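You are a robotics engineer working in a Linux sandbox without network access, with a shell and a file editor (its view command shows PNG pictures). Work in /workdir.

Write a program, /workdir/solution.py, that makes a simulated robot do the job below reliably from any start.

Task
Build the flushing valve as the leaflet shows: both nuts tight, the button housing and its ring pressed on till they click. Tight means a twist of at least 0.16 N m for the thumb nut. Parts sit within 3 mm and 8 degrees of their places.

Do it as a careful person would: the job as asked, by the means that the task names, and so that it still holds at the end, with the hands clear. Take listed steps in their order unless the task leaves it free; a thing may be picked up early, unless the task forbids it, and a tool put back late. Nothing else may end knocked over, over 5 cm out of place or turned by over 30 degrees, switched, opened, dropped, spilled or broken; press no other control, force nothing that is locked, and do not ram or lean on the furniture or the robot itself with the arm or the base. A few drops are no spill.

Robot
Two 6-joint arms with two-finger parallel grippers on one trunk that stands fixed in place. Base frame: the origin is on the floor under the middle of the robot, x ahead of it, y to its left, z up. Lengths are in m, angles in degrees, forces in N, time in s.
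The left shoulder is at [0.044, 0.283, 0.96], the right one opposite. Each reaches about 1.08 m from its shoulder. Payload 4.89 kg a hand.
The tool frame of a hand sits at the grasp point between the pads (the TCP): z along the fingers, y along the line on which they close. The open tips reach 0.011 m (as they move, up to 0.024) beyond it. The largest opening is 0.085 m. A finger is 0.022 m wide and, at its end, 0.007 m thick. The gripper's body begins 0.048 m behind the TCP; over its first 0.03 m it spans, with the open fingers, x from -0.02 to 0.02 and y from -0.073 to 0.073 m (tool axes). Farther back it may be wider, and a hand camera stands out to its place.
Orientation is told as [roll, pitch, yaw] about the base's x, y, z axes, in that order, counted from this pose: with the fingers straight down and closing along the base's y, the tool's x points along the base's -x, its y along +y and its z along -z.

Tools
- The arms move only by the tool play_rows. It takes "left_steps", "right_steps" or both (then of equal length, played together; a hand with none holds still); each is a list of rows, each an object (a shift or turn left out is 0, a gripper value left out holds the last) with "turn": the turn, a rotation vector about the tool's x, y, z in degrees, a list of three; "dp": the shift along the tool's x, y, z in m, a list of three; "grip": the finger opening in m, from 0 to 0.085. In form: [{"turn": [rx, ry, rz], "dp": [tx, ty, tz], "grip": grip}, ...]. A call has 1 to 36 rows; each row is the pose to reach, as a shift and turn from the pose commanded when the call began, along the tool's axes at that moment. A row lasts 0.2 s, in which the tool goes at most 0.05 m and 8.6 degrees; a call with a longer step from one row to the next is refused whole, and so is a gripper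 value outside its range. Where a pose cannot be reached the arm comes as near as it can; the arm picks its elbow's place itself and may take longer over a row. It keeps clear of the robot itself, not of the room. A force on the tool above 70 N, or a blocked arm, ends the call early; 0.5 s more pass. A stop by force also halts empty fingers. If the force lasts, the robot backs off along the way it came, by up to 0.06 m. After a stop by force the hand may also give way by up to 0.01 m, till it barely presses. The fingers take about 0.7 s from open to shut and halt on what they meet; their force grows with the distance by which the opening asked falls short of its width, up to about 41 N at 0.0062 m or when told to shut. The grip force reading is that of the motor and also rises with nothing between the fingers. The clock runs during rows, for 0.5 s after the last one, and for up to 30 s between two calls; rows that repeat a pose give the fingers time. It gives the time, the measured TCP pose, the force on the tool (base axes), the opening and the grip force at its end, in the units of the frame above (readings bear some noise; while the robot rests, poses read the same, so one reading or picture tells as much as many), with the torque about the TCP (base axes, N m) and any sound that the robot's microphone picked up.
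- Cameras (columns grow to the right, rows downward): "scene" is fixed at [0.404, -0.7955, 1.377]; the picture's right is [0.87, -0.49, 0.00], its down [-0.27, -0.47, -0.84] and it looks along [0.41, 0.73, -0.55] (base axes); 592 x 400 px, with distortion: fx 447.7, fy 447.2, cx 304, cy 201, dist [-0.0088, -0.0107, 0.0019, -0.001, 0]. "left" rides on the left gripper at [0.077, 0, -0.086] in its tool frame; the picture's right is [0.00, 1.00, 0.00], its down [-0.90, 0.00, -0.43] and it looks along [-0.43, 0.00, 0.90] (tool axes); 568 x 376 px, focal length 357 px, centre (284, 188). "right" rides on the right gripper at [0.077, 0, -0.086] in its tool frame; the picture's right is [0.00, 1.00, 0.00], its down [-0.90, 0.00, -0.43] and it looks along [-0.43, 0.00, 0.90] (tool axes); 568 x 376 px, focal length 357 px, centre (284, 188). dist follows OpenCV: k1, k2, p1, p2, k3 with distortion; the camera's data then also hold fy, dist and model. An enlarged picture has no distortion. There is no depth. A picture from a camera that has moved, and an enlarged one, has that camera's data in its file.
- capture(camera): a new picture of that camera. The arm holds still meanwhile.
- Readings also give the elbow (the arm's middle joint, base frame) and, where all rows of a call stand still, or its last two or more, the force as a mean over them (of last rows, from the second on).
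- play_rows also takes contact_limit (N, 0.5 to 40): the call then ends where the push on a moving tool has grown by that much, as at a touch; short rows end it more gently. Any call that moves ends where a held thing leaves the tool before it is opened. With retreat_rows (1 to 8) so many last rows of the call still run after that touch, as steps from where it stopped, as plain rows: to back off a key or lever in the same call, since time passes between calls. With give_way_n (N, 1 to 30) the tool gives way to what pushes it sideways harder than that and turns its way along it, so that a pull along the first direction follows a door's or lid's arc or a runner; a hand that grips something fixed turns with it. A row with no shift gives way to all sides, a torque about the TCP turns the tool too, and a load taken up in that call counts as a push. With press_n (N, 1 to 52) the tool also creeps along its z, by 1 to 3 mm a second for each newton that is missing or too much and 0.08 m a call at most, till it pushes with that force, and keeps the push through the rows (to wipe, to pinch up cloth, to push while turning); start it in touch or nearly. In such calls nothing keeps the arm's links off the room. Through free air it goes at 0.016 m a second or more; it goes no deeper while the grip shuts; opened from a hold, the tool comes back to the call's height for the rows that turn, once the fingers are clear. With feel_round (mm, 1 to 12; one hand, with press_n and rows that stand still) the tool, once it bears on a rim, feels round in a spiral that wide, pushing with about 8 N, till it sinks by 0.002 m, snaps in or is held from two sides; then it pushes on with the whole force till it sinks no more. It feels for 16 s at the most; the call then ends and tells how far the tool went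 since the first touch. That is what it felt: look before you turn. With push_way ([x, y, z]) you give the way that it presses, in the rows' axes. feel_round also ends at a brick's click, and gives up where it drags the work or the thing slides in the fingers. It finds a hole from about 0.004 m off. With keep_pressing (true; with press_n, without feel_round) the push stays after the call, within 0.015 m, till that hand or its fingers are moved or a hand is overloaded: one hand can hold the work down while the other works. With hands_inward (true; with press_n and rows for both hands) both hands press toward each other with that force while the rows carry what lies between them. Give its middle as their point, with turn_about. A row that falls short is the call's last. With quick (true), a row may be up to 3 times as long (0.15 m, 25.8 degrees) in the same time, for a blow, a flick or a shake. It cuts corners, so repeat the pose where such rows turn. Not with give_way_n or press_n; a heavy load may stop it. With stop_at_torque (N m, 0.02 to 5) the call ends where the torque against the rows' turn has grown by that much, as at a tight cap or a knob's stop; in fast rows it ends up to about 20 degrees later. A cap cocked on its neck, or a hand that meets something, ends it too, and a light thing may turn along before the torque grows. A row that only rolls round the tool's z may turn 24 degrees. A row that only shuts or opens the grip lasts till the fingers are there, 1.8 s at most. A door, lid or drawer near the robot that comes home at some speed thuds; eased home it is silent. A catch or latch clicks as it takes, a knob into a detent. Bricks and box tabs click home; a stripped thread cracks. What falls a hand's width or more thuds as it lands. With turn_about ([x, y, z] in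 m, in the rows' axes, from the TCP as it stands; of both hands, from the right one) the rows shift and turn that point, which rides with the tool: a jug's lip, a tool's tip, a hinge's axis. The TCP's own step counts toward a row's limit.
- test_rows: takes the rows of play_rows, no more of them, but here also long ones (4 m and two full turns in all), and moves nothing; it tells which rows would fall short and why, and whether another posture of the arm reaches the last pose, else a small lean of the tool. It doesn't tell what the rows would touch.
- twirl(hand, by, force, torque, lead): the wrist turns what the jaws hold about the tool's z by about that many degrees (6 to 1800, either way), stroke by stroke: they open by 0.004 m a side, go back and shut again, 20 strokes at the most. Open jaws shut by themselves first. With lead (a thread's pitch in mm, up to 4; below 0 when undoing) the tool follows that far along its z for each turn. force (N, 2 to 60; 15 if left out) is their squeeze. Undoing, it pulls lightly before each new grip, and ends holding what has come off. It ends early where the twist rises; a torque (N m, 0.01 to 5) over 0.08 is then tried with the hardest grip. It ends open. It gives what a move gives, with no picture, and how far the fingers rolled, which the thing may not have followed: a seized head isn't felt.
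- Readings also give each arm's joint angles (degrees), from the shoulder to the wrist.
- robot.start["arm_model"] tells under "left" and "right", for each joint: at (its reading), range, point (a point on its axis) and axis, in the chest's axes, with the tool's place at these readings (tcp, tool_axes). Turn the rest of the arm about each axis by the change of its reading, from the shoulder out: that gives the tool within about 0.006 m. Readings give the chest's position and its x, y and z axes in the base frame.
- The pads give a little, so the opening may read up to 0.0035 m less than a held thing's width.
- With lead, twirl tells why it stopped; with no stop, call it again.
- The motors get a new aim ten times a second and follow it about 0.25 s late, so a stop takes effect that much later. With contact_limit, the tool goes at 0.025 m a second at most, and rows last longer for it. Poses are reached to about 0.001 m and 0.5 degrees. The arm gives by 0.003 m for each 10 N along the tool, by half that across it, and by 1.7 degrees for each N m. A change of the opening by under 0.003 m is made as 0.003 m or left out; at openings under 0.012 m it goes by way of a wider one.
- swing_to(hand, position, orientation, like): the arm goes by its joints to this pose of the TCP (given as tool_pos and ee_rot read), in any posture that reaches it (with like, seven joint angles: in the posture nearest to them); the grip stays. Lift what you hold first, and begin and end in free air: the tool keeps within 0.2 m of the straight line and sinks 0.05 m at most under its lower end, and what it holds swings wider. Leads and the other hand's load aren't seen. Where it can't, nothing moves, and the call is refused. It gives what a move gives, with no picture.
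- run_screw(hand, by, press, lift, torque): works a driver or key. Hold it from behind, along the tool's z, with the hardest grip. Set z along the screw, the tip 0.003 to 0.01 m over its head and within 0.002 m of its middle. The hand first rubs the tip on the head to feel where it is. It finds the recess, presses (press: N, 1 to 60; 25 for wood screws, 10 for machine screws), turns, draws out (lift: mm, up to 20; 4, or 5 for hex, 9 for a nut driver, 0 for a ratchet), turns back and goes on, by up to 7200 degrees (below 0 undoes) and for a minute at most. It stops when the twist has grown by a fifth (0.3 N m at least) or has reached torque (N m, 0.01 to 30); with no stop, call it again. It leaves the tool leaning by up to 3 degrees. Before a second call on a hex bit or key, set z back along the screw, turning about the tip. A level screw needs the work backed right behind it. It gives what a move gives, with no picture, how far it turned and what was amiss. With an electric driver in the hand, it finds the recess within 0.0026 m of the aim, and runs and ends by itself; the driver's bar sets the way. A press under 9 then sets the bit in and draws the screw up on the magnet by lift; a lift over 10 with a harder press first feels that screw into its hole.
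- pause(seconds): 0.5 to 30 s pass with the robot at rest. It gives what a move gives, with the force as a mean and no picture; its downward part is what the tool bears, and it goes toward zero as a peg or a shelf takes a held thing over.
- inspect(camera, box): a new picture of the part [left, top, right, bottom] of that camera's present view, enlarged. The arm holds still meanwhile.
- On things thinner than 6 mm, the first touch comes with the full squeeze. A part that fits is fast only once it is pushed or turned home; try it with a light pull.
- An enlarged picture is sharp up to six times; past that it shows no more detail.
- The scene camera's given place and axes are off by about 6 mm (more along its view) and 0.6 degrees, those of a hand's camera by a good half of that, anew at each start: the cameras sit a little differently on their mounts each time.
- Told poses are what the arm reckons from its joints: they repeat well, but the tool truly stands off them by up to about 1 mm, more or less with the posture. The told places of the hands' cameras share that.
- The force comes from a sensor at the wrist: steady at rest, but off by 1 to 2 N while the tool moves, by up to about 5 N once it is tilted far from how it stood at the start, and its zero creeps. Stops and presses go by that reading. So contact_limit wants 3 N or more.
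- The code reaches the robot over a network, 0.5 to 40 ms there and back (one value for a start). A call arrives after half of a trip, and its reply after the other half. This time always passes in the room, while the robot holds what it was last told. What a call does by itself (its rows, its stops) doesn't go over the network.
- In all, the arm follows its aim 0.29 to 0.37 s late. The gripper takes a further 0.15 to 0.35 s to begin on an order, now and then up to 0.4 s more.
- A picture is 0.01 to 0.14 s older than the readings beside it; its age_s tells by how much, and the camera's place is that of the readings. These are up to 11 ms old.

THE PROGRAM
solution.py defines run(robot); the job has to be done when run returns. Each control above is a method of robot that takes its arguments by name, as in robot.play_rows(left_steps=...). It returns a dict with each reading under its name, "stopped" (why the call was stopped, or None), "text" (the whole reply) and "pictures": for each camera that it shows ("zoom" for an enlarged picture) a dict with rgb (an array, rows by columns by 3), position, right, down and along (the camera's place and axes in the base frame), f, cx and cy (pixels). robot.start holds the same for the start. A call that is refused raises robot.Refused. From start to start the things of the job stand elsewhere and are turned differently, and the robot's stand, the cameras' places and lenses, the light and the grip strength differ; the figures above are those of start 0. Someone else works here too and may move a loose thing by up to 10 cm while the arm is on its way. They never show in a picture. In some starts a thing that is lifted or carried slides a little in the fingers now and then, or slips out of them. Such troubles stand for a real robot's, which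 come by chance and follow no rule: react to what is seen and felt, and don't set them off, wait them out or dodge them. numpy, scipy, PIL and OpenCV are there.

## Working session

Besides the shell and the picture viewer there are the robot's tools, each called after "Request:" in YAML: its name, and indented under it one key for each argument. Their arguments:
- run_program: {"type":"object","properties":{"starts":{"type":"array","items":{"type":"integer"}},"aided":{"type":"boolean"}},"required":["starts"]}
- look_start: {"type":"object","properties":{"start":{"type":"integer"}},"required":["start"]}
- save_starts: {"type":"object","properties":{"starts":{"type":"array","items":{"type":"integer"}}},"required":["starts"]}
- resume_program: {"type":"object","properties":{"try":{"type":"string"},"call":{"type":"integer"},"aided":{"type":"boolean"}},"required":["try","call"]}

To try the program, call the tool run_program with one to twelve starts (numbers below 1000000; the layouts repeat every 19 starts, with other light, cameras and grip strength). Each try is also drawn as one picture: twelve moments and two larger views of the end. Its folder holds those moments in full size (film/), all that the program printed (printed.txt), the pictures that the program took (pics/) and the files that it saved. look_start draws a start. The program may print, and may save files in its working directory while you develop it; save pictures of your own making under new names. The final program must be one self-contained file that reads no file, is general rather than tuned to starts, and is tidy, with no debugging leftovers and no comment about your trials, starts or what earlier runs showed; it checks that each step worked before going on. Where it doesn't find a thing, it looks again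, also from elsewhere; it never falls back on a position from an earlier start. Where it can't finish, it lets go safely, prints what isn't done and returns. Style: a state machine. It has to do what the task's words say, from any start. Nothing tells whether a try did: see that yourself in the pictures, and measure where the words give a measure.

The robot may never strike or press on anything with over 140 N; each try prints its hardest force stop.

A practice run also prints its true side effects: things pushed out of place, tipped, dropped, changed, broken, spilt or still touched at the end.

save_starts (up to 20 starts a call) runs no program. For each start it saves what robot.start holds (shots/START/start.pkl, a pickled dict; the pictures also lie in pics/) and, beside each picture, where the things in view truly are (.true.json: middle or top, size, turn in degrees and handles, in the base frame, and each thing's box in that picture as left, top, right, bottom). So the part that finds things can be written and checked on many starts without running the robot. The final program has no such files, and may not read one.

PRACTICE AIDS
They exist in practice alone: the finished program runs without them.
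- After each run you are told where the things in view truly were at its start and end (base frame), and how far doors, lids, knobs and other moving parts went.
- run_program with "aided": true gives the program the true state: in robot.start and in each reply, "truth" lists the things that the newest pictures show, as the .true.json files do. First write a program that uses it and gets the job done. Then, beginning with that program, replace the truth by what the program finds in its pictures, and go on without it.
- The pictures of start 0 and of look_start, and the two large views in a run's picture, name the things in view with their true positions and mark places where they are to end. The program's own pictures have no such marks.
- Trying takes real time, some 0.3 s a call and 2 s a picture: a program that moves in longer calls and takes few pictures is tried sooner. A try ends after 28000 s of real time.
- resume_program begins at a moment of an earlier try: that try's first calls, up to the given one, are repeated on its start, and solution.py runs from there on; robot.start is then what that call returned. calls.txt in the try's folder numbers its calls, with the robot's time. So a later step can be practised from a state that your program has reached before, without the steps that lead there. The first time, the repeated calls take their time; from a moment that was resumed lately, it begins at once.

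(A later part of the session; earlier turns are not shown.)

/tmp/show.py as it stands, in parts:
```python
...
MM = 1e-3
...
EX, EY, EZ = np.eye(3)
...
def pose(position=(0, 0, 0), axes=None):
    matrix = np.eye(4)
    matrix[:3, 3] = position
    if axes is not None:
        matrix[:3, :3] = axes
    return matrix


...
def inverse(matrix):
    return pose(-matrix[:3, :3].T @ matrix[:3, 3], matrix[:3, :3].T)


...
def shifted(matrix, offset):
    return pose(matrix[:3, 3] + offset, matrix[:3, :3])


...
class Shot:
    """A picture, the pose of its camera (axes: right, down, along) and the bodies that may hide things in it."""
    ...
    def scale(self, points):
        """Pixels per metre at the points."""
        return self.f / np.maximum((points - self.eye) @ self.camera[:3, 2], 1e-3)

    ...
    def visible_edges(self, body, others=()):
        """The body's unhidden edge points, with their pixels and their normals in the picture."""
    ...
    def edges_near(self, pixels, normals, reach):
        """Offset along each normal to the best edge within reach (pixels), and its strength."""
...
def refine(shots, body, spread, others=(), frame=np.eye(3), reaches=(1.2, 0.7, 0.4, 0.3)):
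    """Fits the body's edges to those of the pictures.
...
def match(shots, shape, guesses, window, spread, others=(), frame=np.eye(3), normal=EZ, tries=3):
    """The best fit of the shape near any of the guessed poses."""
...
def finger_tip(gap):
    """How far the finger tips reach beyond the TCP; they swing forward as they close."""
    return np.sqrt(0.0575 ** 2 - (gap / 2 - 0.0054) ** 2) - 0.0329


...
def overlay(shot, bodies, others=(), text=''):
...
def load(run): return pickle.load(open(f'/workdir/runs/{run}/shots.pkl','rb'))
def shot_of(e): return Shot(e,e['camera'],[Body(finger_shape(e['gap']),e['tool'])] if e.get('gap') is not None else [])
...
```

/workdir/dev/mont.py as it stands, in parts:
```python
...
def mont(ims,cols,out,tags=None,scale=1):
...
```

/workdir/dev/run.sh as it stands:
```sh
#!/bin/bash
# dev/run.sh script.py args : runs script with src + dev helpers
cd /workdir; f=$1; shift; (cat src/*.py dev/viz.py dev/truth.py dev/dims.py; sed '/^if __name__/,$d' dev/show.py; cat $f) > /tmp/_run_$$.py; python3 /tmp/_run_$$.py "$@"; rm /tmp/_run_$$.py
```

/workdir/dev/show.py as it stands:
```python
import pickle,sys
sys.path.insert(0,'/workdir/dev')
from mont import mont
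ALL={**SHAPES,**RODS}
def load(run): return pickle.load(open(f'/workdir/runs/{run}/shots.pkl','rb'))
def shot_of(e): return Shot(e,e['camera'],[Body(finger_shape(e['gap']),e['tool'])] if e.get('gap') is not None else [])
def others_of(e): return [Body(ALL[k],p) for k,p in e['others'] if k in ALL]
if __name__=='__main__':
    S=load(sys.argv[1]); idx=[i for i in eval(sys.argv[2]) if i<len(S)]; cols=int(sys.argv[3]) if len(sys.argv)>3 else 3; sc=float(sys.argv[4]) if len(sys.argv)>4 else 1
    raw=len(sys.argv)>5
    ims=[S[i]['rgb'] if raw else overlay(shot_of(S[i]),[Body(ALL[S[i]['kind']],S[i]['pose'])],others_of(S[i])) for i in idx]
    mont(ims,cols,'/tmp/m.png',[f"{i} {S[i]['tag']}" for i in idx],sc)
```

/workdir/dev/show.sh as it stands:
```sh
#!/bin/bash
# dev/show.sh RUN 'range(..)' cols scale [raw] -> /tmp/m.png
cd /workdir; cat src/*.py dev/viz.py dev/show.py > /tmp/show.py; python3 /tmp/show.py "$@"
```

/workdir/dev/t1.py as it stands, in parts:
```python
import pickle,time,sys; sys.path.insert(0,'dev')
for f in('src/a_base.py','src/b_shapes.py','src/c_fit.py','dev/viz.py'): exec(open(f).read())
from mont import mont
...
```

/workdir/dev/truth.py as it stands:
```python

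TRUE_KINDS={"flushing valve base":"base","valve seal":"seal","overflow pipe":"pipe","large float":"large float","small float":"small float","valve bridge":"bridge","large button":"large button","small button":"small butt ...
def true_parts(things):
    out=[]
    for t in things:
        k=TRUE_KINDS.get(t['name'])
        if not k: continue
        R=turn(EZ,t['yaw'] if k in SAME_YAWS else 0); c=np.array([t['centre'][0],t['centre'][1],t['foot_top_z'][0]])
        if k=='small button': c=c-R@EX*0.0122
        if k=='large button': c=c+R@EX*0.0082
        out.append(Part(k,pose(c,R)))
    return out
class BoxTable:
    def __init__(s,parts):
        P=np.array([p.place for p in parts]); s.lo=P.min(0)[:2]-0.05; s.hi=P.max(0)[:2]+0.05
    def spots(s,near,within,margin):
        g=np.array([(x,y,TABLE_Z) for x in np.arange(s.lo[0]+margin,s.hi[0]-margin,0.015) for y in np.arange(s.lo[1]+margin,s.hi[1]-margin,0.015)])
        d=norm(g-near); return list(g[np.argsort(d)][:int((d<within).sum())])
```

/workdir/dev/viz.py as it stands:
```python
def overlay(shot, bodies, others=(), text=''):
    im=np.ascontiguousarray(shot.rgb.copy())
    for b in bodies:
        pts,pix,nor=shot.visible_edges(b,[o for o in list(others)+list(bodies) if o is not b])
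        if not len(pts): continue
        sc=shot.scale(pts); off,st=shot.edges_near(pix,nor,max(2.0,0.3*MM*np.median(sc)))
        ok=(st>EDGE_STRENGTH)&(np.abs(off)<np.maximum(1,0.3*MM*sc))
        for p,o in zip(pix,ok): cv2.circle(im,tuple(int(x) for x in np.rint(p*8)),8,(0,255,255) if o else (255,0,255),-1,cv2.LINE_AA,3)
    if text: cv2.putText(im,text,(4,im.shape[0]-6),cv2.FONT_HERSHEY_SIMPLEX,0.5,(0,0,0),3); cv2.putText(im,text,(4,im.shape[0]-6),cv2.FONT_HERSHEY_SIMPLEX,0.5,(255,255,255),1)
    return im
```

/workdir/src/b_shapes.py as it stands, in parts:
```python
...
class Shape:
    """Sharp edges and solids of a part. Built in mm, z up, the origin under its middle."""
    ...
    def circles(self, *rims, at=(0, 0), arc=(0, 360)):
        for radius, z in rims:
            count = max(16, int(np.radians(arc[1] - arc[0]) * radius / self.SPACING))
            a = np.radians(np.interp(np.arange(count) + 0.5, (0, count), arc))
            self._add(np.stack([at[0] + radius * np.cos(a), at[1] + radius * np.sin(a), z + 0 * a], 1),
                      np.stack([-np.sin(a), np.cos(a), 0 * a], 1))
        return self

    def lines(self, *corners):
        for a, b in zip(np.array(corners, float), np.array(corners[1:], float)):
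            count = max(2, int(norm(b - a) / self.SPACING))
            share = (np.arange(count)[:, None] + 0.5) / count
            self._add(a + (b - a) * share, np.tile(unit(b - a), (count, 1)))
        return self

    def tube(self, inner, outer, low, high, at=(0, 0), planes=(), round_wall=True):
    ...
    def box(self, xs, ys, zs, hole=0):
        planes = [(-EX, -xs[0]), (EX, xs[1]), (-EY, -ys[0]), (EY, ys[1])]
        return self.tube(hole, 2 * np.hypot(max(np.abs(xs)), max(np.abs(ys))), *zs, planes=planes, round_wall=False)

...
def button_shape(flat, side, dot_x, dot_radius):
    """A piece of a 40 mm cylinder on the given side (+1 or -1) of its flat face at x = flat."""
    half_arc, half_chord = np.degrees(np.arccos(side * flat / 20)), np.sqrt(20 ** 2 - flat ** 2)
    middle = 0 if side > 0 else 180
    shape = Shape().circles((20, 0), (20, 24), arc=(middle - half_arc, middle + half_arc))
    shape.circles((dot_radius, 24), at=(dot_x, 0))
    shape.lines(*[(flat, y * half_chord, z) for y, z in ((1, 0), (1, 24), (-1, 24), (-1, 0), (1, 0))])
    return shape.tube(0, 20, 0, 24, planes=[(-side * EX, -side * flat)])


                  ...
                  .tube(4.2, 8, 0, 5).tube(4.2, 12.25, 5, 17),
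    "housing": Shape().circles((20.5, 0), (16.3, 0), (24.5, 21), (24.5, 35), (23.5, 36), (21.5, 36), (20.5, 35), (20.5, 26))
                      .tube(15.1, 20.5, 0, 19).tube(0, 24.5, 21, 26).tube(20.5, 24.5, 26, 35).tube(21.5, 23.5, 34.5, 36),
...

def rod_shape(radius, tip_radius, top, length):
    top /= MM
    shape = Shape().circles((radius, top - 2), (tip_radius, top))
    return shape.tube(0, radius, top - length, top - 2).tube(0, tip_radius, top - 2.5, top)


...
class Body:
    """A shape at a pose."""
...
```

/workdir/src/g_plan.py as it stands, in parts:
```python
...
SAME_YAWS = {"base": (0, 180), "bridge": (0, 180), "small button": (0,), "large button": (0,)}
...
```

View /tmp/m.png

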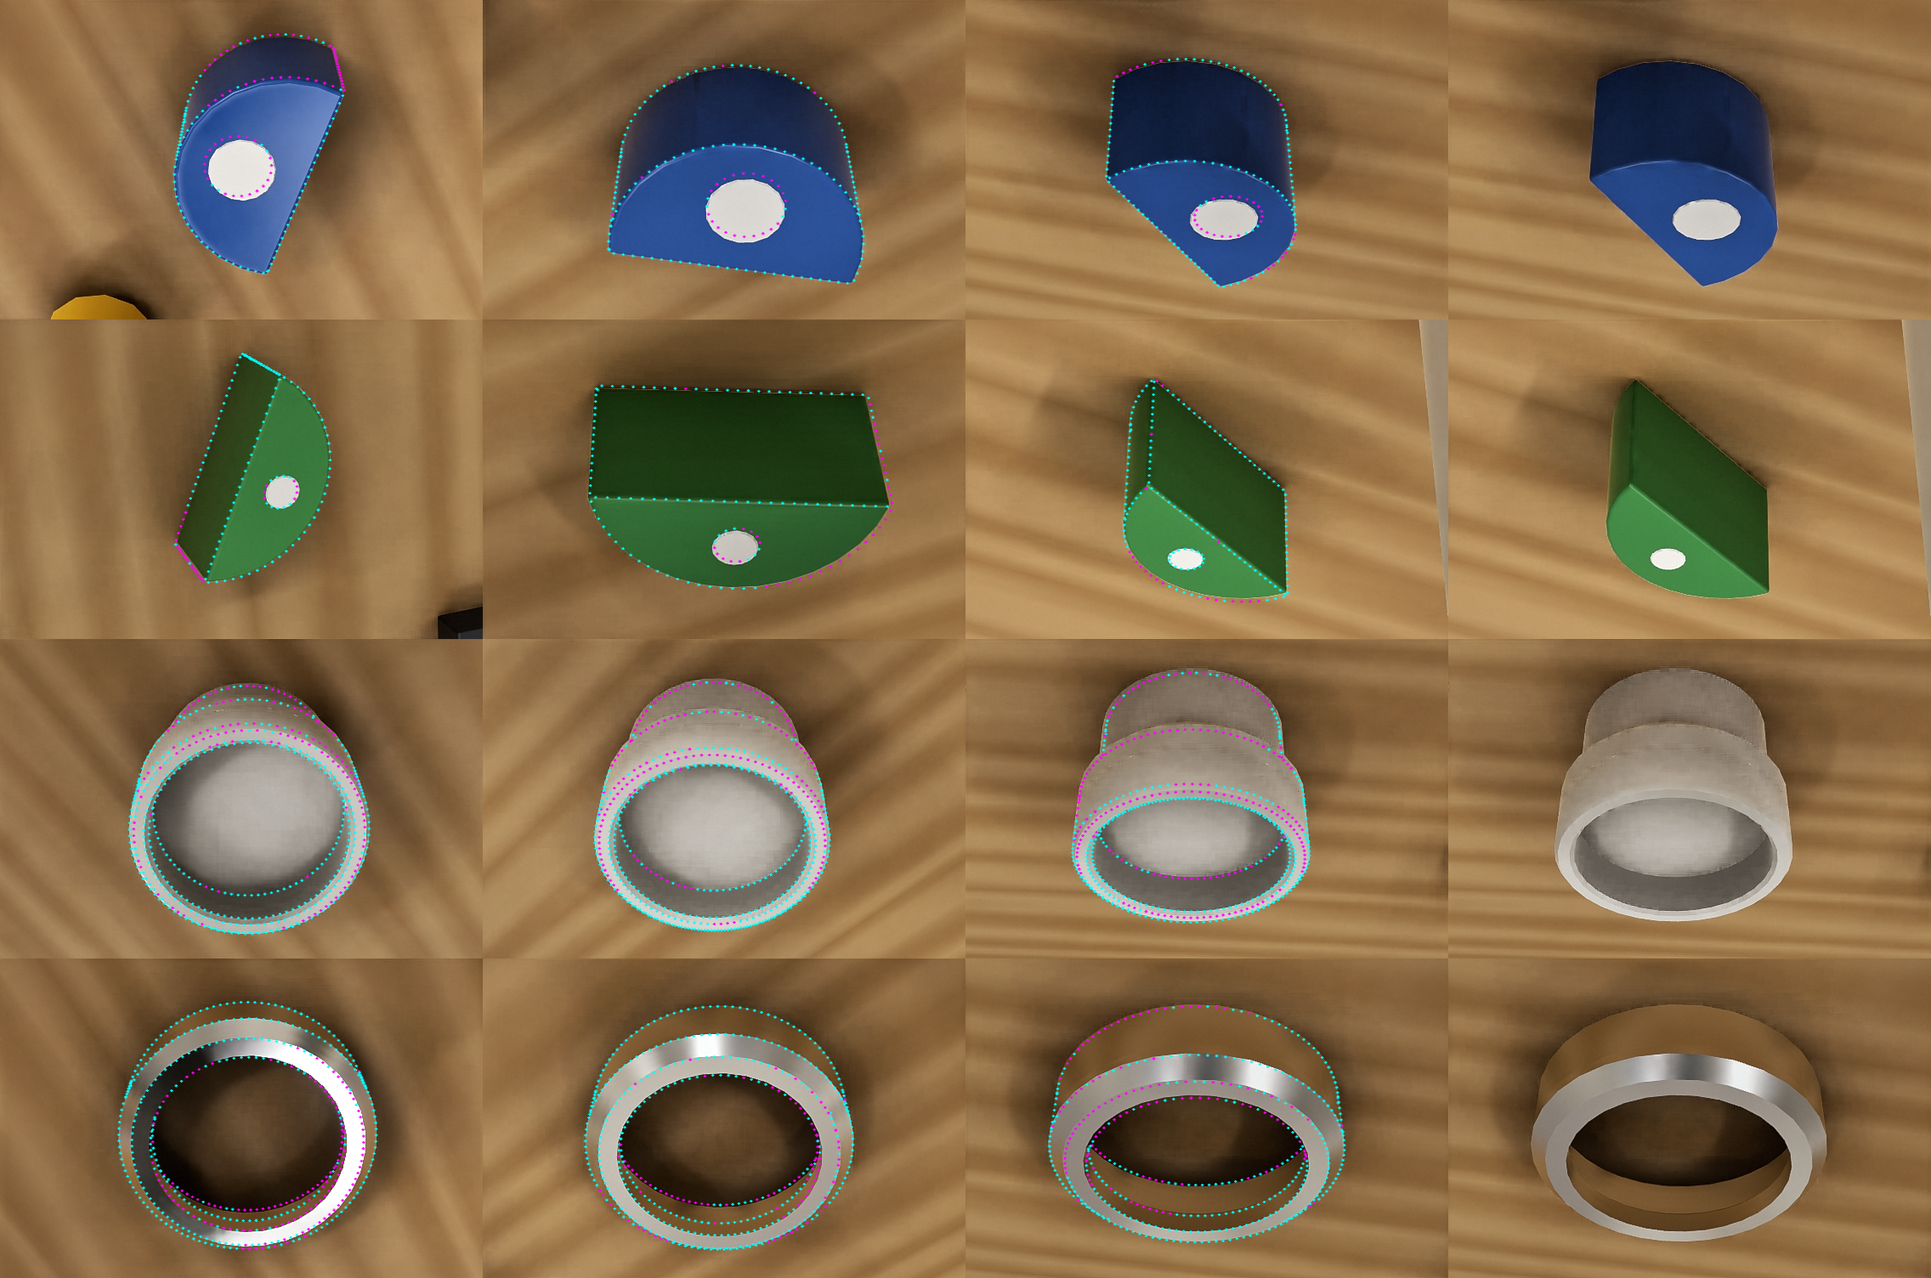

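```bash
cd /workdir && python3 - <<'EOF'
s=open('src/b_shapes.py').read()
a=s.index('    "housing": Shape()'); b=s.index('def rod_shape')
s=s[:a]+'''    "housing": Shape().circles((21, 0), (16.3, 0), (24.5, 20), (24.5, 35.2), (21.4, 36), (20.6, 35.2), (20.6, 26))
                      .tube(15.1, 21, 0, 20).tube(0, 24.5, 20, 26).tube(20.6, 24.5, 26, 35.2)
                      .tube(21.4, 23.7, 34.7, 36),
    "small button": button_shape(4.4, 1, 12, 3),
    "large button": button_shape(3.6, -1, -9, 6),
    "ring": Shape().circles((28, 0), (25.6, 0), (28, 12), (25, 15), (21, 15), (21, 11))
                   .tube(24.7, 28, 0, 12).tube(21, 25, 11, 15, round_wall=False),
}


'''+s[b:]
s=s.replace("shape.circles((dot_radius, 24), at=(dot_x, 0))","shape.circles((dot_radius, 24.6), at=(dot_x, 0))")
open('src/b_shapes.py','w').write(s)
EOF
dev/run.sh dev/t4.py 'housing,small button,large button,ring'; dev/run.sh dev/t4.py 'pipe,nut,bridge,large float'
```

```text
large button right 5 table 740.43 joint [ 786.79 -237.63  739.81] 0.77 single dz [-1.0, -1.0, -1.3, -0.9, -0.7] dxy [0.8, 0.8, 1.8, 1.0, 0.7]
  circ r= 20.0 at    0 z=   0.0  n= 117 in=0.80  dr=-0.02±0.06 dz=+0.82±0.13
  circ r= 20.0 at    0 z=  24.0  n= 230 in=0.71  dr=-0.09±0.03 dz=+0.14±0.06
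  circ r=  6.0 at   -9 z=  24.6  n= 125 in=0.22  dr=-0.05±0.06 dz=+0.22±0.11
  line d=  3.6 z=  24.0  n= 130 in=0.75  dr=+0.21±0.04 dz=+0.18±0.07
  line d=  3.6 z=   0.0  n=  52 in=0.96  dr=+0.15±0.12 dz=+1.47±0.40
small button right 5 table 740.43 joint [926.79 -22.76 739.36] 0.84 single dz [-1.9, -1.0, -2.4, -1.6, -1.1] dxy [0.9, 1.0, 2.6, 1.2, 0.7]
  circ r= 20.0 at   -0 z=   0.0  n=  58 in=0.82  dr=-0.06±0.07 dz=+0.58±0.24
  circ r= 20.0 at   -0 z=  24.0  n= 175 in=0.67  dr=-0.09±0.04 dz=-0.20±0.07
  circ r=  3.0 at   12 z=  24.6  n=  80 in=0.55  dr=+0.02±0.05 dz=-0.12±0.10
  line d=  4.4 z=  24.0  n= 130 in=0.79  dr=+0.04±0.04 dz=+0.14±0.08
  line d=  4.4 z=   0.0  n=  78 in=0.73  dr=+0.23±0.15 dz=+0.20±0.26
housing right 5 table 740.43 joint [ 911.25 -381.44  739.92] 0.87 single dz [0.4, 0.4, 0.3, 0.5, 0.5] dxy [0.2, 0.5, 1.0, 0.4, 0.3]
  circ r= 21.0 at   -0 z=   0.0  n= 175 in=0.98  dr=+0.08±0.05 dz=-0.56±0.14
  circ r= 16.3 at   -0 z=   0.0 unseen
  circ r= 24.5 at    0 z=  20.0  n= 233 in=0.85  dr=+0.11±0.04 dz=-0.22±0.11
  circ r= 24.5 at    0 z=  35.2  n= 503 in=0.63  dr=-0.01±0.03 dz=+0.10±0.04
  circ r= 21.4 at    0 z=  36.0  n= 445 in=0.46  dr=-0.10±0.03 dz=+0.23±0.05
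  circ r= 20.6 at    0 z=  35.2  n= 430 in=0.94  dr=+0.02±0.02 dz=-0.03±0.03
  circ r= 20.6 at    0 z=  26.0  n= 226 in=0.86  dr=+0.18±0.05 dz=-0.35±0.09
ring right 5 table 740.43 joint [ 949.21 -272.06  740.32] 0.91 single dz [0.6, 0.4, 0.3, 0.3, 0.6] dxy [0.1, 0.3, 0.6, 0.2, 0.4]
  circ r= 28.0 at   -0 z=   0.0  n= 254 in=0.89  dr=+0.02±0.04 dz=-0.26±0.11
  circ r= 25.6 at    0 z=   0.0 unseen
  circ r= 28.0 at   -0 z=  12.0  n= 555 in=0.65  dr=+0.02±0.02 dz=-0.23±0.04
  circ r= 25.0 at    0 z=  15.0  n= 520 in=0.89  dr=+0.05±0.02 dz=+0.03±0.03
  circ r= 21.0 at   -0 z=  15.0  n= 435 in=0.93  dr=+0.14±0.02 dz=+0.02±0.04
  circ r= 21.0 at   -0 z=  11.0  n= 253 in=0.67  dr=+0.25±0.05 dz=-0.39±0.10
pipe right 5 table 740.43 joint [840.29 -23.01 740.08] 0.73 single dz [0.9, 1.1, 0.5, 1.2, 1.2] dxy [0.7, 0.9, 1.1, 1.2, 0.8]
  circ r= 21.0 at   -0 z=   0.0  n= 212 in=0.91  dr=+0.15±0.04 dz=-0.76±0.13
  circ r= 21.0 at   -0 z=  12.0  n= 309 in=0.93  dr=+0.15±0.02 dz=-0.80±0.07
  circ r= 15.0 at   -0 z= 111.5  n= 293 in=0.49  dr=-0.17±0.03 dz=+0.53±0.05
  circ r= 12.0 at   -0 z= 113.0  n= 250 in=0.94  dr=+0.09±0.03 dz=+0.06±0.04
  circ r=  8.0 at   -0 z=   0.0 unseen
large float left 5 table 741.13 joint [810.56 195.37 740.98] 0.86 single dz [0.1, -0.1, -0.2, 0.2, 0.1] dxy [0.3, 0.2, 0.0, 0.3, 0.1]
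  circ r= 15.6 at   -0 z=  32.8  n= 325 in=0.85  dr=-0.04±0.02 dz=+0.08±0.04
  circ r= 16.8 at    0 z=  34.0  n= 350 in=0.65  dr=-0.05±0.03 dz=+0.26±0.05
  circ r= 25.5 at    0 z=  34.0  n= 530 in=0.45  dr=+0.06±0.02 dz=+0.24±0.04
  circ r= 27.0 at    0 z=  32.5  n= 540 in=0.89  dr=-0.04±0.02 dz=-0.04±0.03
  circ r= 15.6 at   -0 z=   1.2  n=  91 in=0.78  dr=+0.27±0.17 dz=-0.46±0.32
  circ r= 16.8 at    0 z=   0.0  n=  31 in=0.90  dr=-0.70±0.83 dz=+0.34±1.19
  circ r= 25.5 at    0 z=   0.0  n=  12 in=0.83  dr=+0.29±1.29 dz=-0.28±1.60
  circ r= 27.0 at    0 z=   1.5  n= 252 in=0.86  dr=-0.01±0.04 dz=-0.22±0.11
bridge right 5 table 740.43 joint [ 994.35 -131.04  740.07] 0.8 single dz [0.3, 0.3, 0.0, -0.3, 0.4] dxy [0.2, 0.5, 0.9, 0.2, 0.1]
  line d= 24.0 z=   0.0  n= 298 in=0.95  dr=-0.06±0.04 dz=-0.02±0.09
  line d= 58.0 z=   0.0  n=  32 in=1.00  dr=+0.02±0.61 dz=-0.01±2.03
  line d= 24.0 z=   0.0 unseen
  line d= 58.0 z=   0.0 unseen
  line d= 24.0 z=  10.0  n= 375 in=0.57  dr=+0.06±0.03 dz=-0.38±0.06
  line d= 58.0 z=  10.0  n= 144 in=0.79  dr=+0.02±0.04 dz=+0.09±0.07
  line d= 24.0 z=  10.0  n= 321 in=0.99  dr=+0.31±0.04 dz=-0.73±0.05
  line d= 58.0 z=  10.0  n= 125 in=0.98  dr=+0.29±0.06 dz=-0.28±0.08
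  circ r= 15.8 at    0 z=   0.0  n= 163 in=0.75  dr=+0.36±0.07 dz=-0.03±0.12
  circ r= 15.8 at    0 z=  10.0  n= 330 in=0.56  dr=+0.30±0.03 dz=-0.21±0.05
  circ r=  4.7 at   45 z=  10.0  n=  76 in=0.50  dr=+0.05±0.06 dz=+0.03±0.08
  circ r=  4.7 at  -45 z=  10.0  n=  95 in=0.57  dr=+0.04±0.05 dz=-0.02±0.09
nut right 5 table 740.43 joint [ 720.32 -137.5   740.12] 0.9 single dz [0.7, 1.0, 0.6, 0.6, 1.1] dxy [0.4, 0.7, 0.9, 0.4, 0.4]
  circ r=  8.0 at   -0 z=   0.0  n=  10 in=0.90  dr=+0.35±0.81 dz=+0.01±0.89
  circ r= 12.3 at   -0 z=   5.0  n= 130 in=0.70  dr=+0.12±0.06 dz=-0.01±0.17
  circ r= 12.3 at   -0 z=  17.0  n= 255 in=0.74  dr=+0.08±0.03 dz=+0.07±0.05
  circ r=  4.2 at   -0 z=  17.0  n=  85 in=0.85  dr=+0.07±0.04 dz=+0.08±0.09
  circ r=  4.2 at   -0 z=   0.0  n=   4 in=0.75  dr=-0.10±0.92 dz=-0.06±1.92
nut right 5 table 740.43 joint [ 729.16 -264.95  740.16] 0.88 single dz [0.9, 1.1, 0.6, 0.8, 1.0] dxy [0.4, 0.7, 1.0, 0.5, 0.5]
  circ r=  8.0 at   -0 z=   0.0  n=   9 in=1.00  dr=+0.23±0.84 dz=-0.24±0.95
  circ r= 12.3 at   -0 z=   5.0  n= 131 in=0.70  dr=+0.08±0.06 dz=-0.14±0.17
  circ r= 12.3 at   -0 z=  17.0  n= 255 in=0.65  dr=+0.10±0.03 dz=+0.05±0.05
  circ r=  4.2 at   -0 z=  17.0  n=  85 in=0.79  dr=+0.06±0.05 dz=+0.13±0.09
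  circ r=  4.2 at   -0 z=   0.0  n=   2 in=1.00  dr=-0.06±0.93 dz=-0.04±1.92
```

View /tmp/m.png

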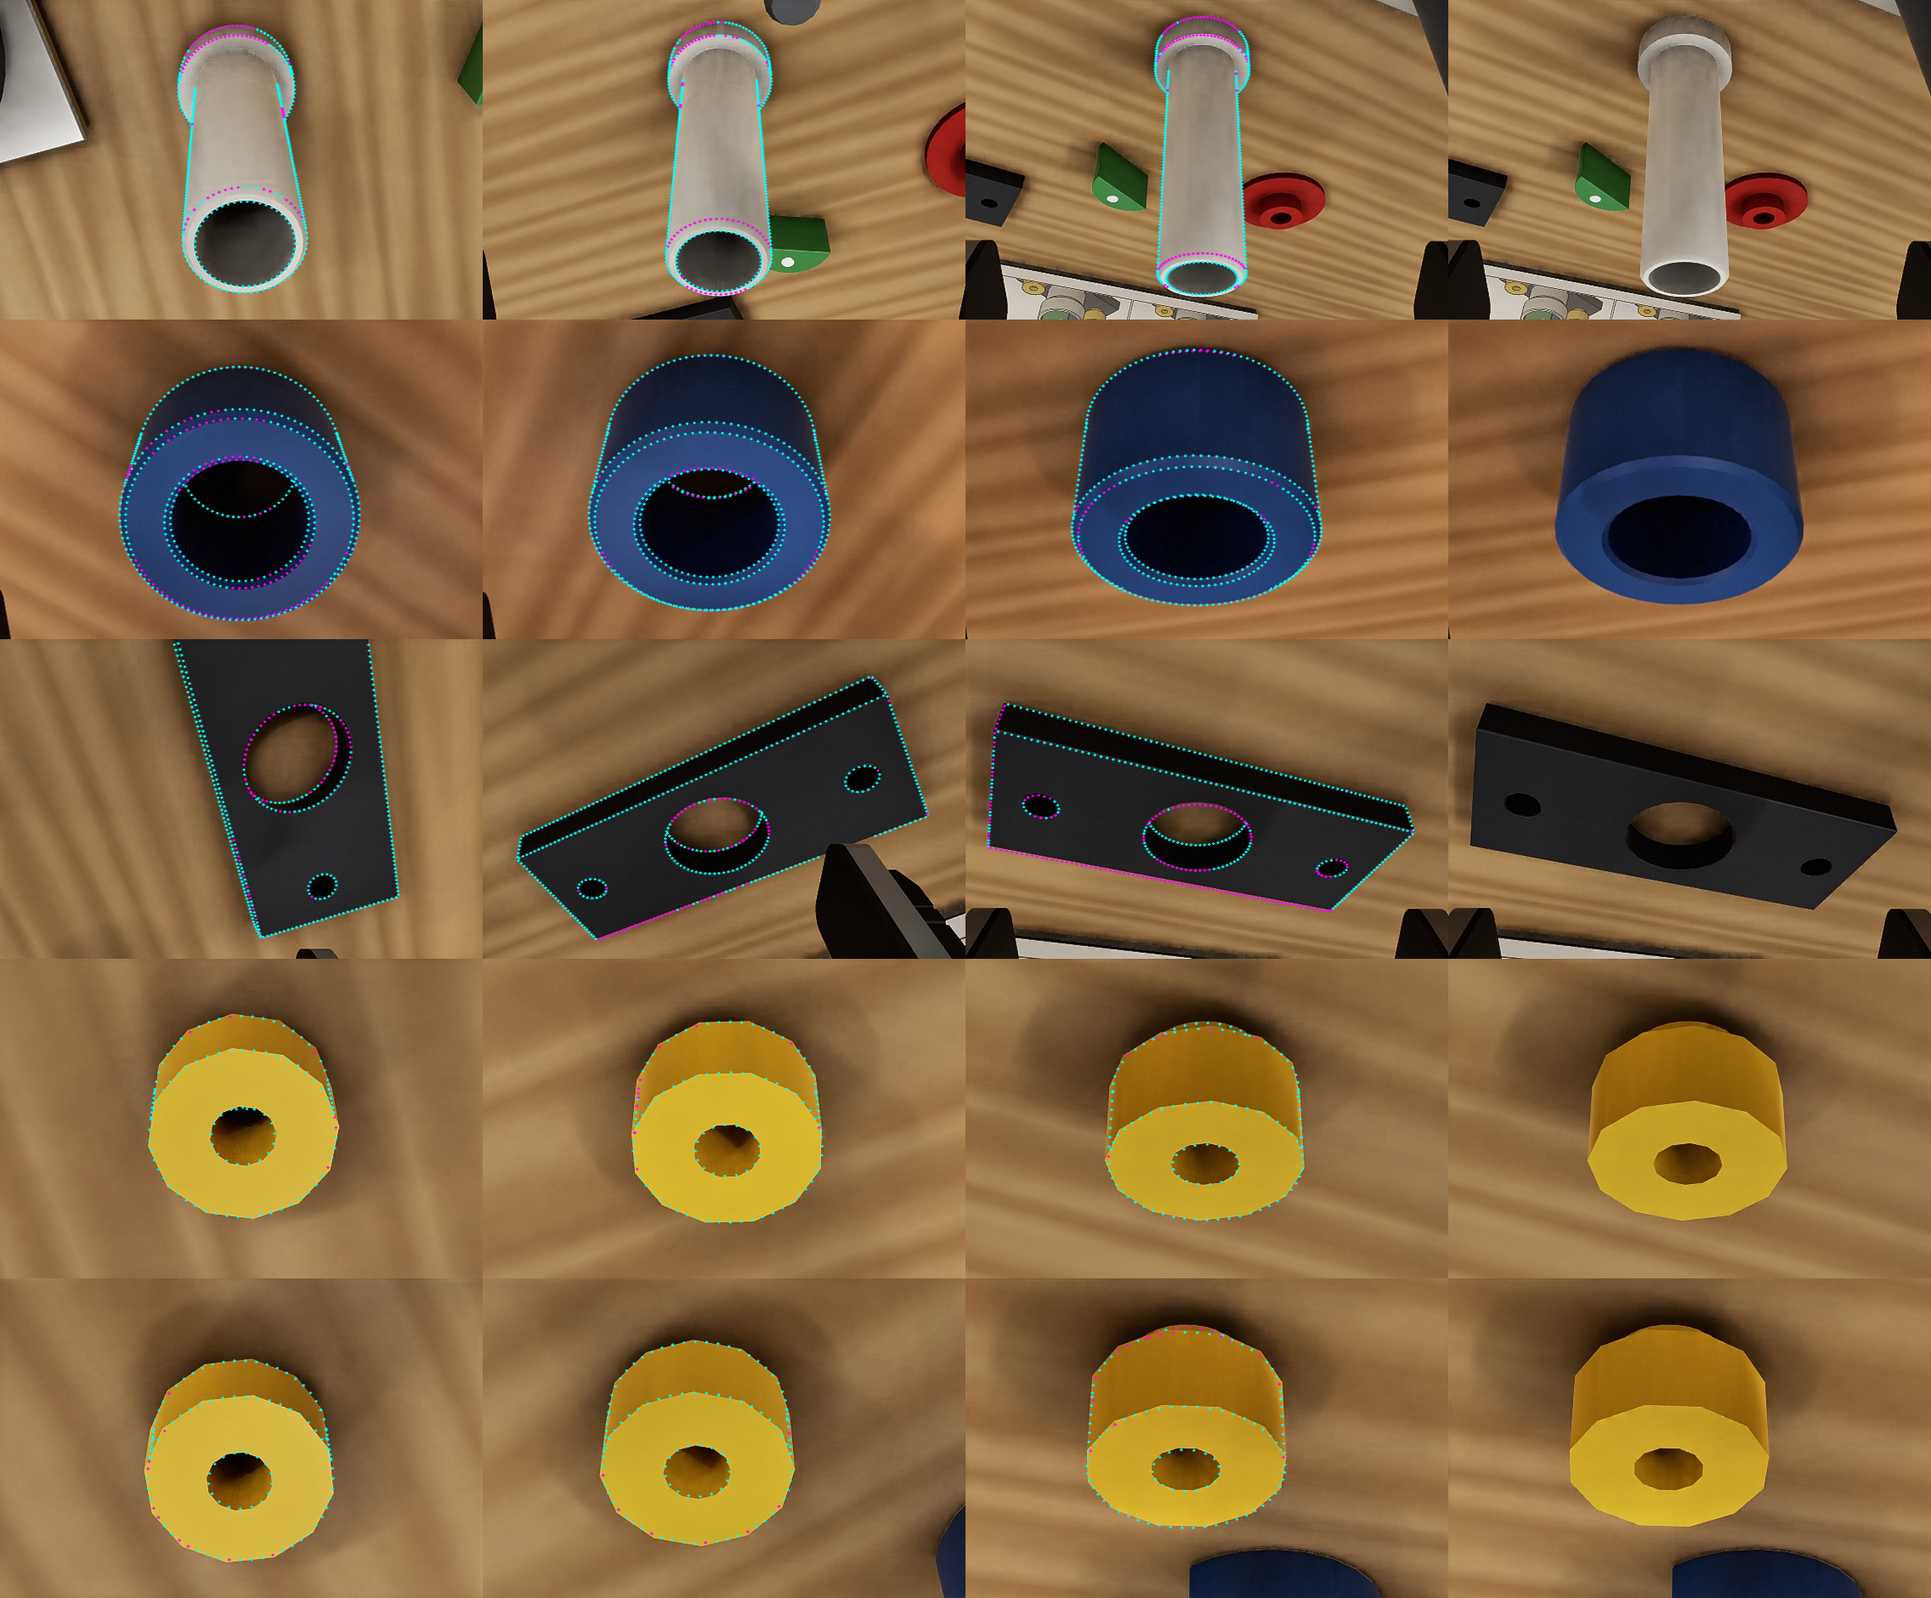

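```bash
cd /workdir && cat > dev/t5.py <<'EOF'
S=load('012_start12')
def btn(p,side):
    R,flat,H,dx,dr,dz=p
    half_arc, half_chord = np.degrees(np.arccos(side * flat / R)), np.sqrt(R ** 2 - flat ** 2)
    middle = 0 if side > 0 else 180
    shape = Shape().circles((R, 0), (R, H), arc=(middle - half_arc, middle + half_arc))
    shape.circles((dr, H+dz), at=(dx, 0))
    shape.lines(*[(flat, y * half_chord, z) for y, z in ((1, 0), (1, H), (-1, H), (-1, 0), (1, 0))])
    return shape.tube(0, R, 0, H, planes=[(-side * EX, -side * flat)])
def pipe(p):
    rf,hf,r,zc,ri=p
    return Shape().circles((rf, 0), (rf, hf), (r, zc), (ri, 113)).tube(6.5, rf, 0, hf).tube(ri, r, hf, zc).tube(ri, 13.5, zc-.5, 113)
def nut(p):
    r,z0,H,ri=p
    return Shape().circles((8, 0), (r, z0), (r, H), (ri, H)).tube(ri, 8, 0, z0).tube(ri, r, z0, H)
def opt(kind,fn,p):
    V=[e for e in S if e['kind']==kind][:5]
    for e in V: e['camera']=e['camera']@pose((0,0,0.0005))
    shots=[shot_of(e) for e in V]; yaw=3 if kind in SAME_YAWS else .1
    P=match(shots[:1],fn(p),[V[0]['pose']],0.006,(3,3,2,.01,.01,yaw)).pose
    def score(p,show=False):
        nonlocal P
        sh=fn(p); f=refine(shots,Body(sh,P),(3,3,3,.01,.01,yaw),reaches=(1.2,.7,.4)); tot=[]
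        for s in shots:
            g=refine([s],Body(sh,f.pose),(.1,.1,.01,.01,.01,.01),frame=s.camera[:3,:3],reaches=(.7,.4))
            pts,pix,n=s.visible_edges(Body(sh,g.pose)); sc=s.scale(pts); off,st=s.edges_near(pix,n,3)
            tot.append(np.exp(-(off/sc/MM/0.18)**2)*np.clip(st/2-.7,0,1))
        if show:
            P=f.pose; singles=[refine([s],Body(sh,f.pose),(3,3,3,.2,.2,yaw)) for s in shots]
            print(kind,np.round(p,2),round(np.concatenate(tot).mean(),3),np.round(f.pose[:3,3]/MM,2),[round(float(g.pose[2,3]-f.pose[2,3])/MM,1) for g in singles],[round(g.support,2) for g in singles])
        return np.concatenate(tot).mean()
    p=np.array(p,float); best=score(p,True)
    for step in (.4,.2,.2,.1,.1):
        for i in range(len(p)):
            for d in (step,-step):
                for _ in range(3):
                    q=p.copy(); q[i]+=d; v=score(q)
                    if v>best+.002: p,best=q,v
                    else: break
    score(p,True)
opt('large button',lambda p:btn(p,-1),[19.9,3.7,24,-8.5,6,.5])
opt('small button',lambda p:btn(p,1),[19.9,4.4,24,12,3,.5])
opt('pipe',pipe,[21,12,15,111.5,12])
opt('nut',nut,[12.3,5,17,4.2])
EOF
dev/run.sh dev/t5.py; dev/show.sh 011_start4 '[55,73,43,37]' 2 1.6 raw
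```

```text
large button [19.9  3.7 24.  -8.5  6.   0.5] 0.559 [ 786.74 -237.59  739.8 ] [-1.0, -1.3, -1.4, -1.1, -0.7] [np.float64(0.96), np.float64(0.99), np.float64(0.97), np.float64(0.99), np.float64(0.93)]
large button [19.9  3.5 23.2 -8.3  6.   0.5] 0.72 [ 786.75 -237.63  740.7 ] [-0.4, 0.0, -0.5, -0.2, -0.2] [np.float64(1.0), np.float64(0.99), np.float64(0.99), np.float64(0.99), np.float64(1.0)]
small button [19.9  4.4 24.  12.   3.   0.5] 0.625 [926.71 -22.83 739.29] [-1.3, -0.6, -1.9, -1.1, -0.7] [np.float64(1.0), np.float64(0.99), np.float64(0.97), np.float64(1.0), np.float64(1.0)]
small button [19.9  4.8 24.4 12.3  3.   0.5] 0.712 [926.58 -22.7  738.79] [0.2, 0.4, 0.1, 1.2, 0.8] [np.float64(1.0), np.float64(0.99), np.float64(0.97), np.float64(0.97), np.float64(1.0)]
pipe [ 21.   12.   15.  111.5  12. ] 0.554 [840.27 -23.03 739.89] [0.6, 0.9, 0.4, 1.0, 0.9] [np.float64(0.92), np.float64(0.91), np.float64(0.9), np.float64(0.92), np.float64(0.88)]
pipe [ 21.1  11.4  15.1 111.5  12.1] 0.706 [840.29 -23.03 739.95] [-0.3, 0.1, -0.2, 0.2, -0.1] [np.float64(0.91), np.float64(0.91), np.float64(0.89), np.float64(0.92), np.float64(0.87)]
nut [12.3  5.  17.   4.2] 0.657 [ 720.34 -137.5   740.12] [0.1, 0.4, 0.1, 0.0, 0.5] [np.float64(0.99), np.float64(1.0), np.float64(0.98), np.float64(1.0), np.float64(1.0)]
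nut [12.3  4.8 17.   4.2] 0.66 [ 720.34 -137.5   740.16] [-0.1, 0.2, -0.1, -0.2, 0.3] [np.float64(1.0), np.float64(0.99), np.float64(1.0), np.float64(0.99), np.float64(1.0)]
```

View /tmp/m.png

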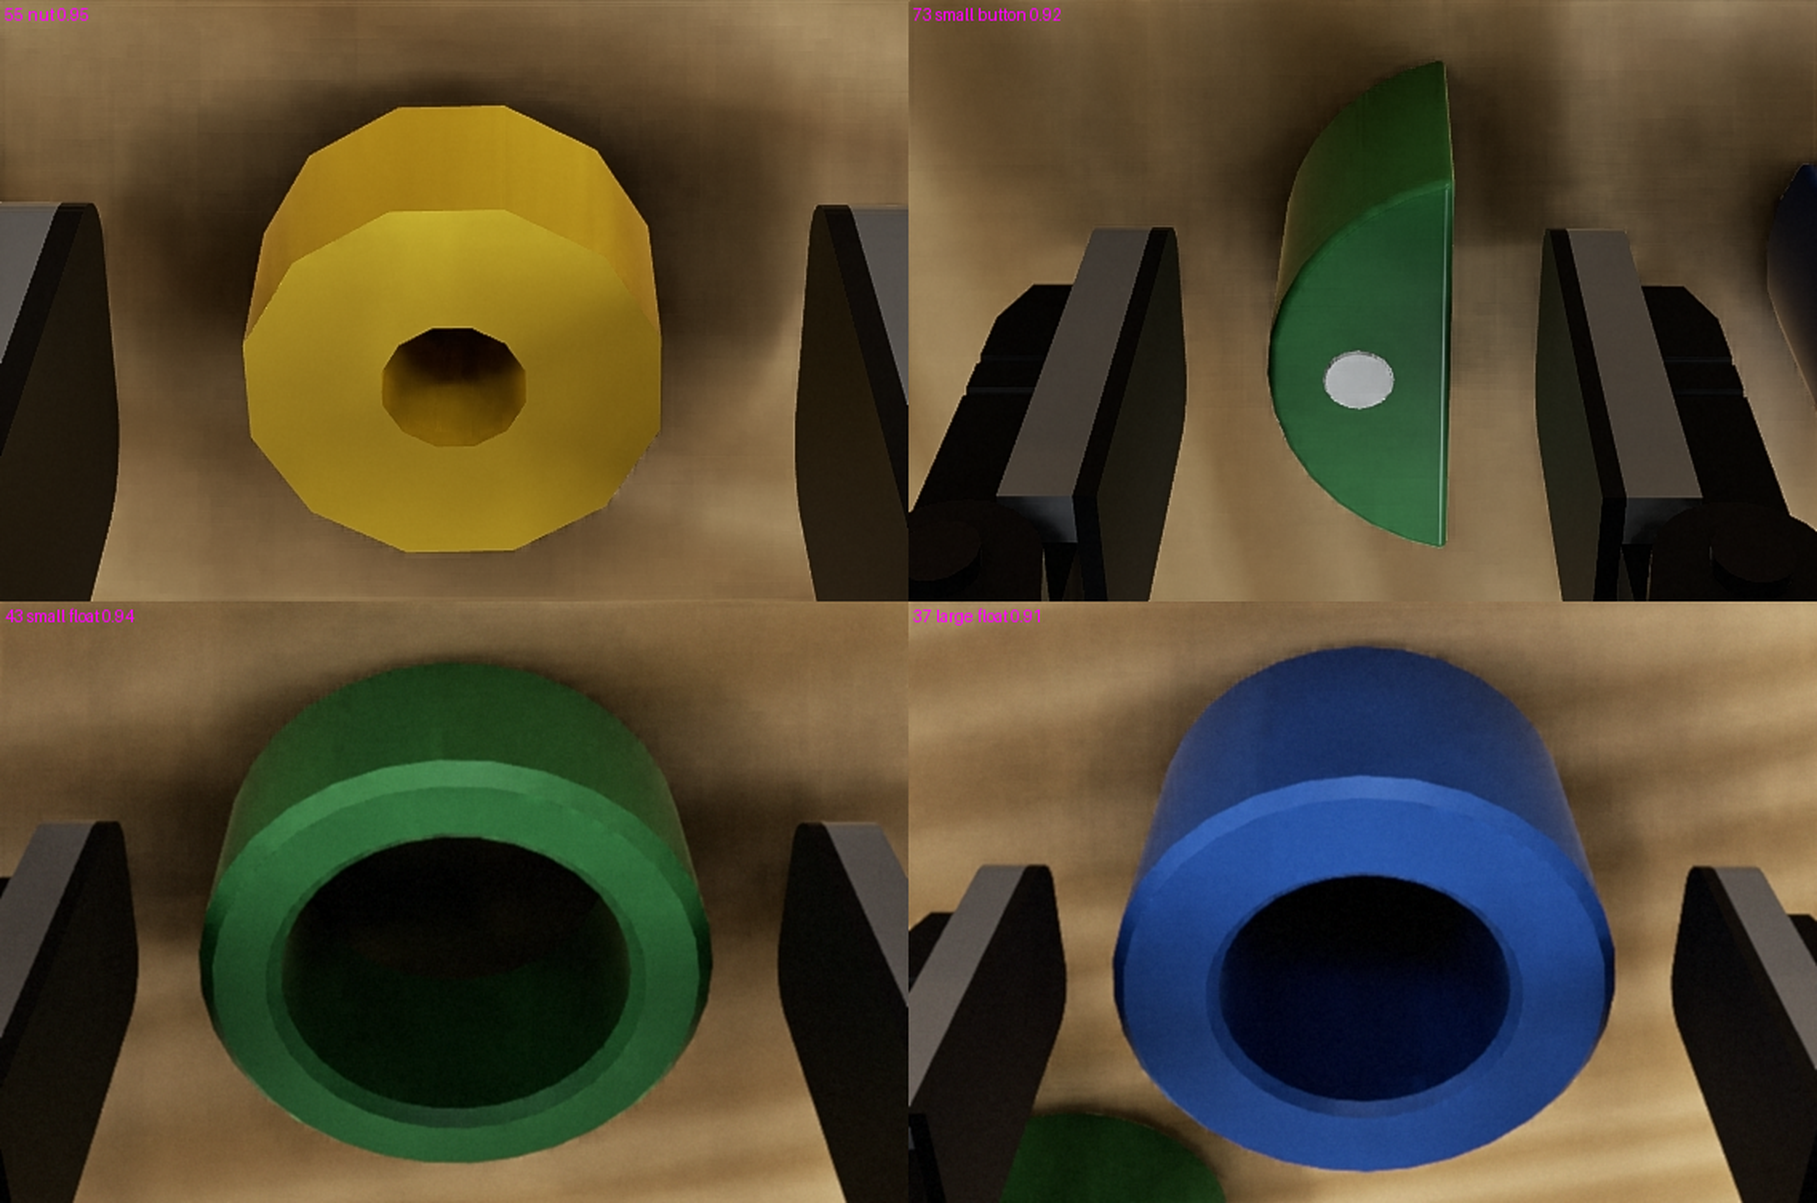

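```bash
cd /workdir && cat > dev/t6.py <<'EOF'
S=load('011_start4')
V=[S[i] for i in (16,31,43,55,61,67,73,50,72,66,60,54)]
def fshape(gap,p):
    a,b,L,dz,x=p; half=gap/2/MM; tip=finger_tip(gap)/MM+dz; sh=Shape()
    for s in (1,-1): sh.lines(*[(x,s*(half+y),tip-z) for y,z in ((a,L),(a,0),(b,0),(b,L),(a,L))])
    return sh.box((-1,1),(-1,1),(0,0.1))
shots=[Shot(e,e['camera']) for e in V]
def score(p,reach=3,w=0.2):
    tot=[]
    for e,s in zip(V,shots):
        pts,pix,n=s.visible_edges(Body(fshape(e['gap'],p),e['tool']))
        if len(pts)<5: continue
        sc=s.scale(pts); off,st=s.edges_near(pix,n,reach); tot.append(np.exp(-(off/sc/MM/w)**2)*np.clip(st/4-.5,0,1))
    return np.concatenate(tot).mean()
p=np.array([1.4,6.6,37.5,0,11.]); 
for step,reach,w in ((.8,8,.8),(.4,6,.5),(.4,4,.3),(.2,3,.25),(.1,3,.2),(.1,3,.2)):
    best=score(p,reach,w)
    for i in range(len(p)):
        for d in (step,-step):
            for _ in range(4):
                q=p.copy(); q[i]+=d; v=score(q,reach,w)
                if v>best+.001: p,best=q,v
                else: break
print(p,best); ims=[]
for e,s in zip(V,shots):
    f=match([s],fshape(e['gap'],p),[shifted(e['tool'],np.array([2,-2,3])*MM)],0.008,(4,4,4,.05,.05,.05))
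    print(round(e['gap']/MM,1),round(f.support,2),f.count,np.round((inverse(e['tool'])@f.pose)[:3,3]/MM,2)); ims.append(overlay(s,[Body(fshape(e['gap'],p),f.pose)]))
mont(ims,4,'/tmp/m.png',None,.7)
EOF
dev/run.sh dev/t6.py
```

```text
[ 1.7  6.7 39.  -5.  11. ] 0.7554018448021095
44.9 0.96 94 [-0.68  0.32  0.19]
48.3 0.88 112 [-0.23 -0.02  0.1 ]
64.4 0.84 38 [-0.53  0.29 -2.66]
42.3 1.0 24 [ 0.16  0.01 -0.73]
42.8 0.95 22 [ 1.5  -2.06 -2.86]
67.2 1.0 51 [-0.03 -0.04 -0.03]
33.1 0.89 112 [ 0.07  0.01 -2.36]
66.5 0.88 112 [-0.25 -0.07  0.31]
33.1 1.0 74 [ 0.1   0.   -0.34]
67.2 0.98 60 [-0.02 -0.03 -0.07]
42.8 1.0 58 [-0.03  0.    0.04]
42.3 1.0 58 [ 0.15  0.01 -0.33]
```

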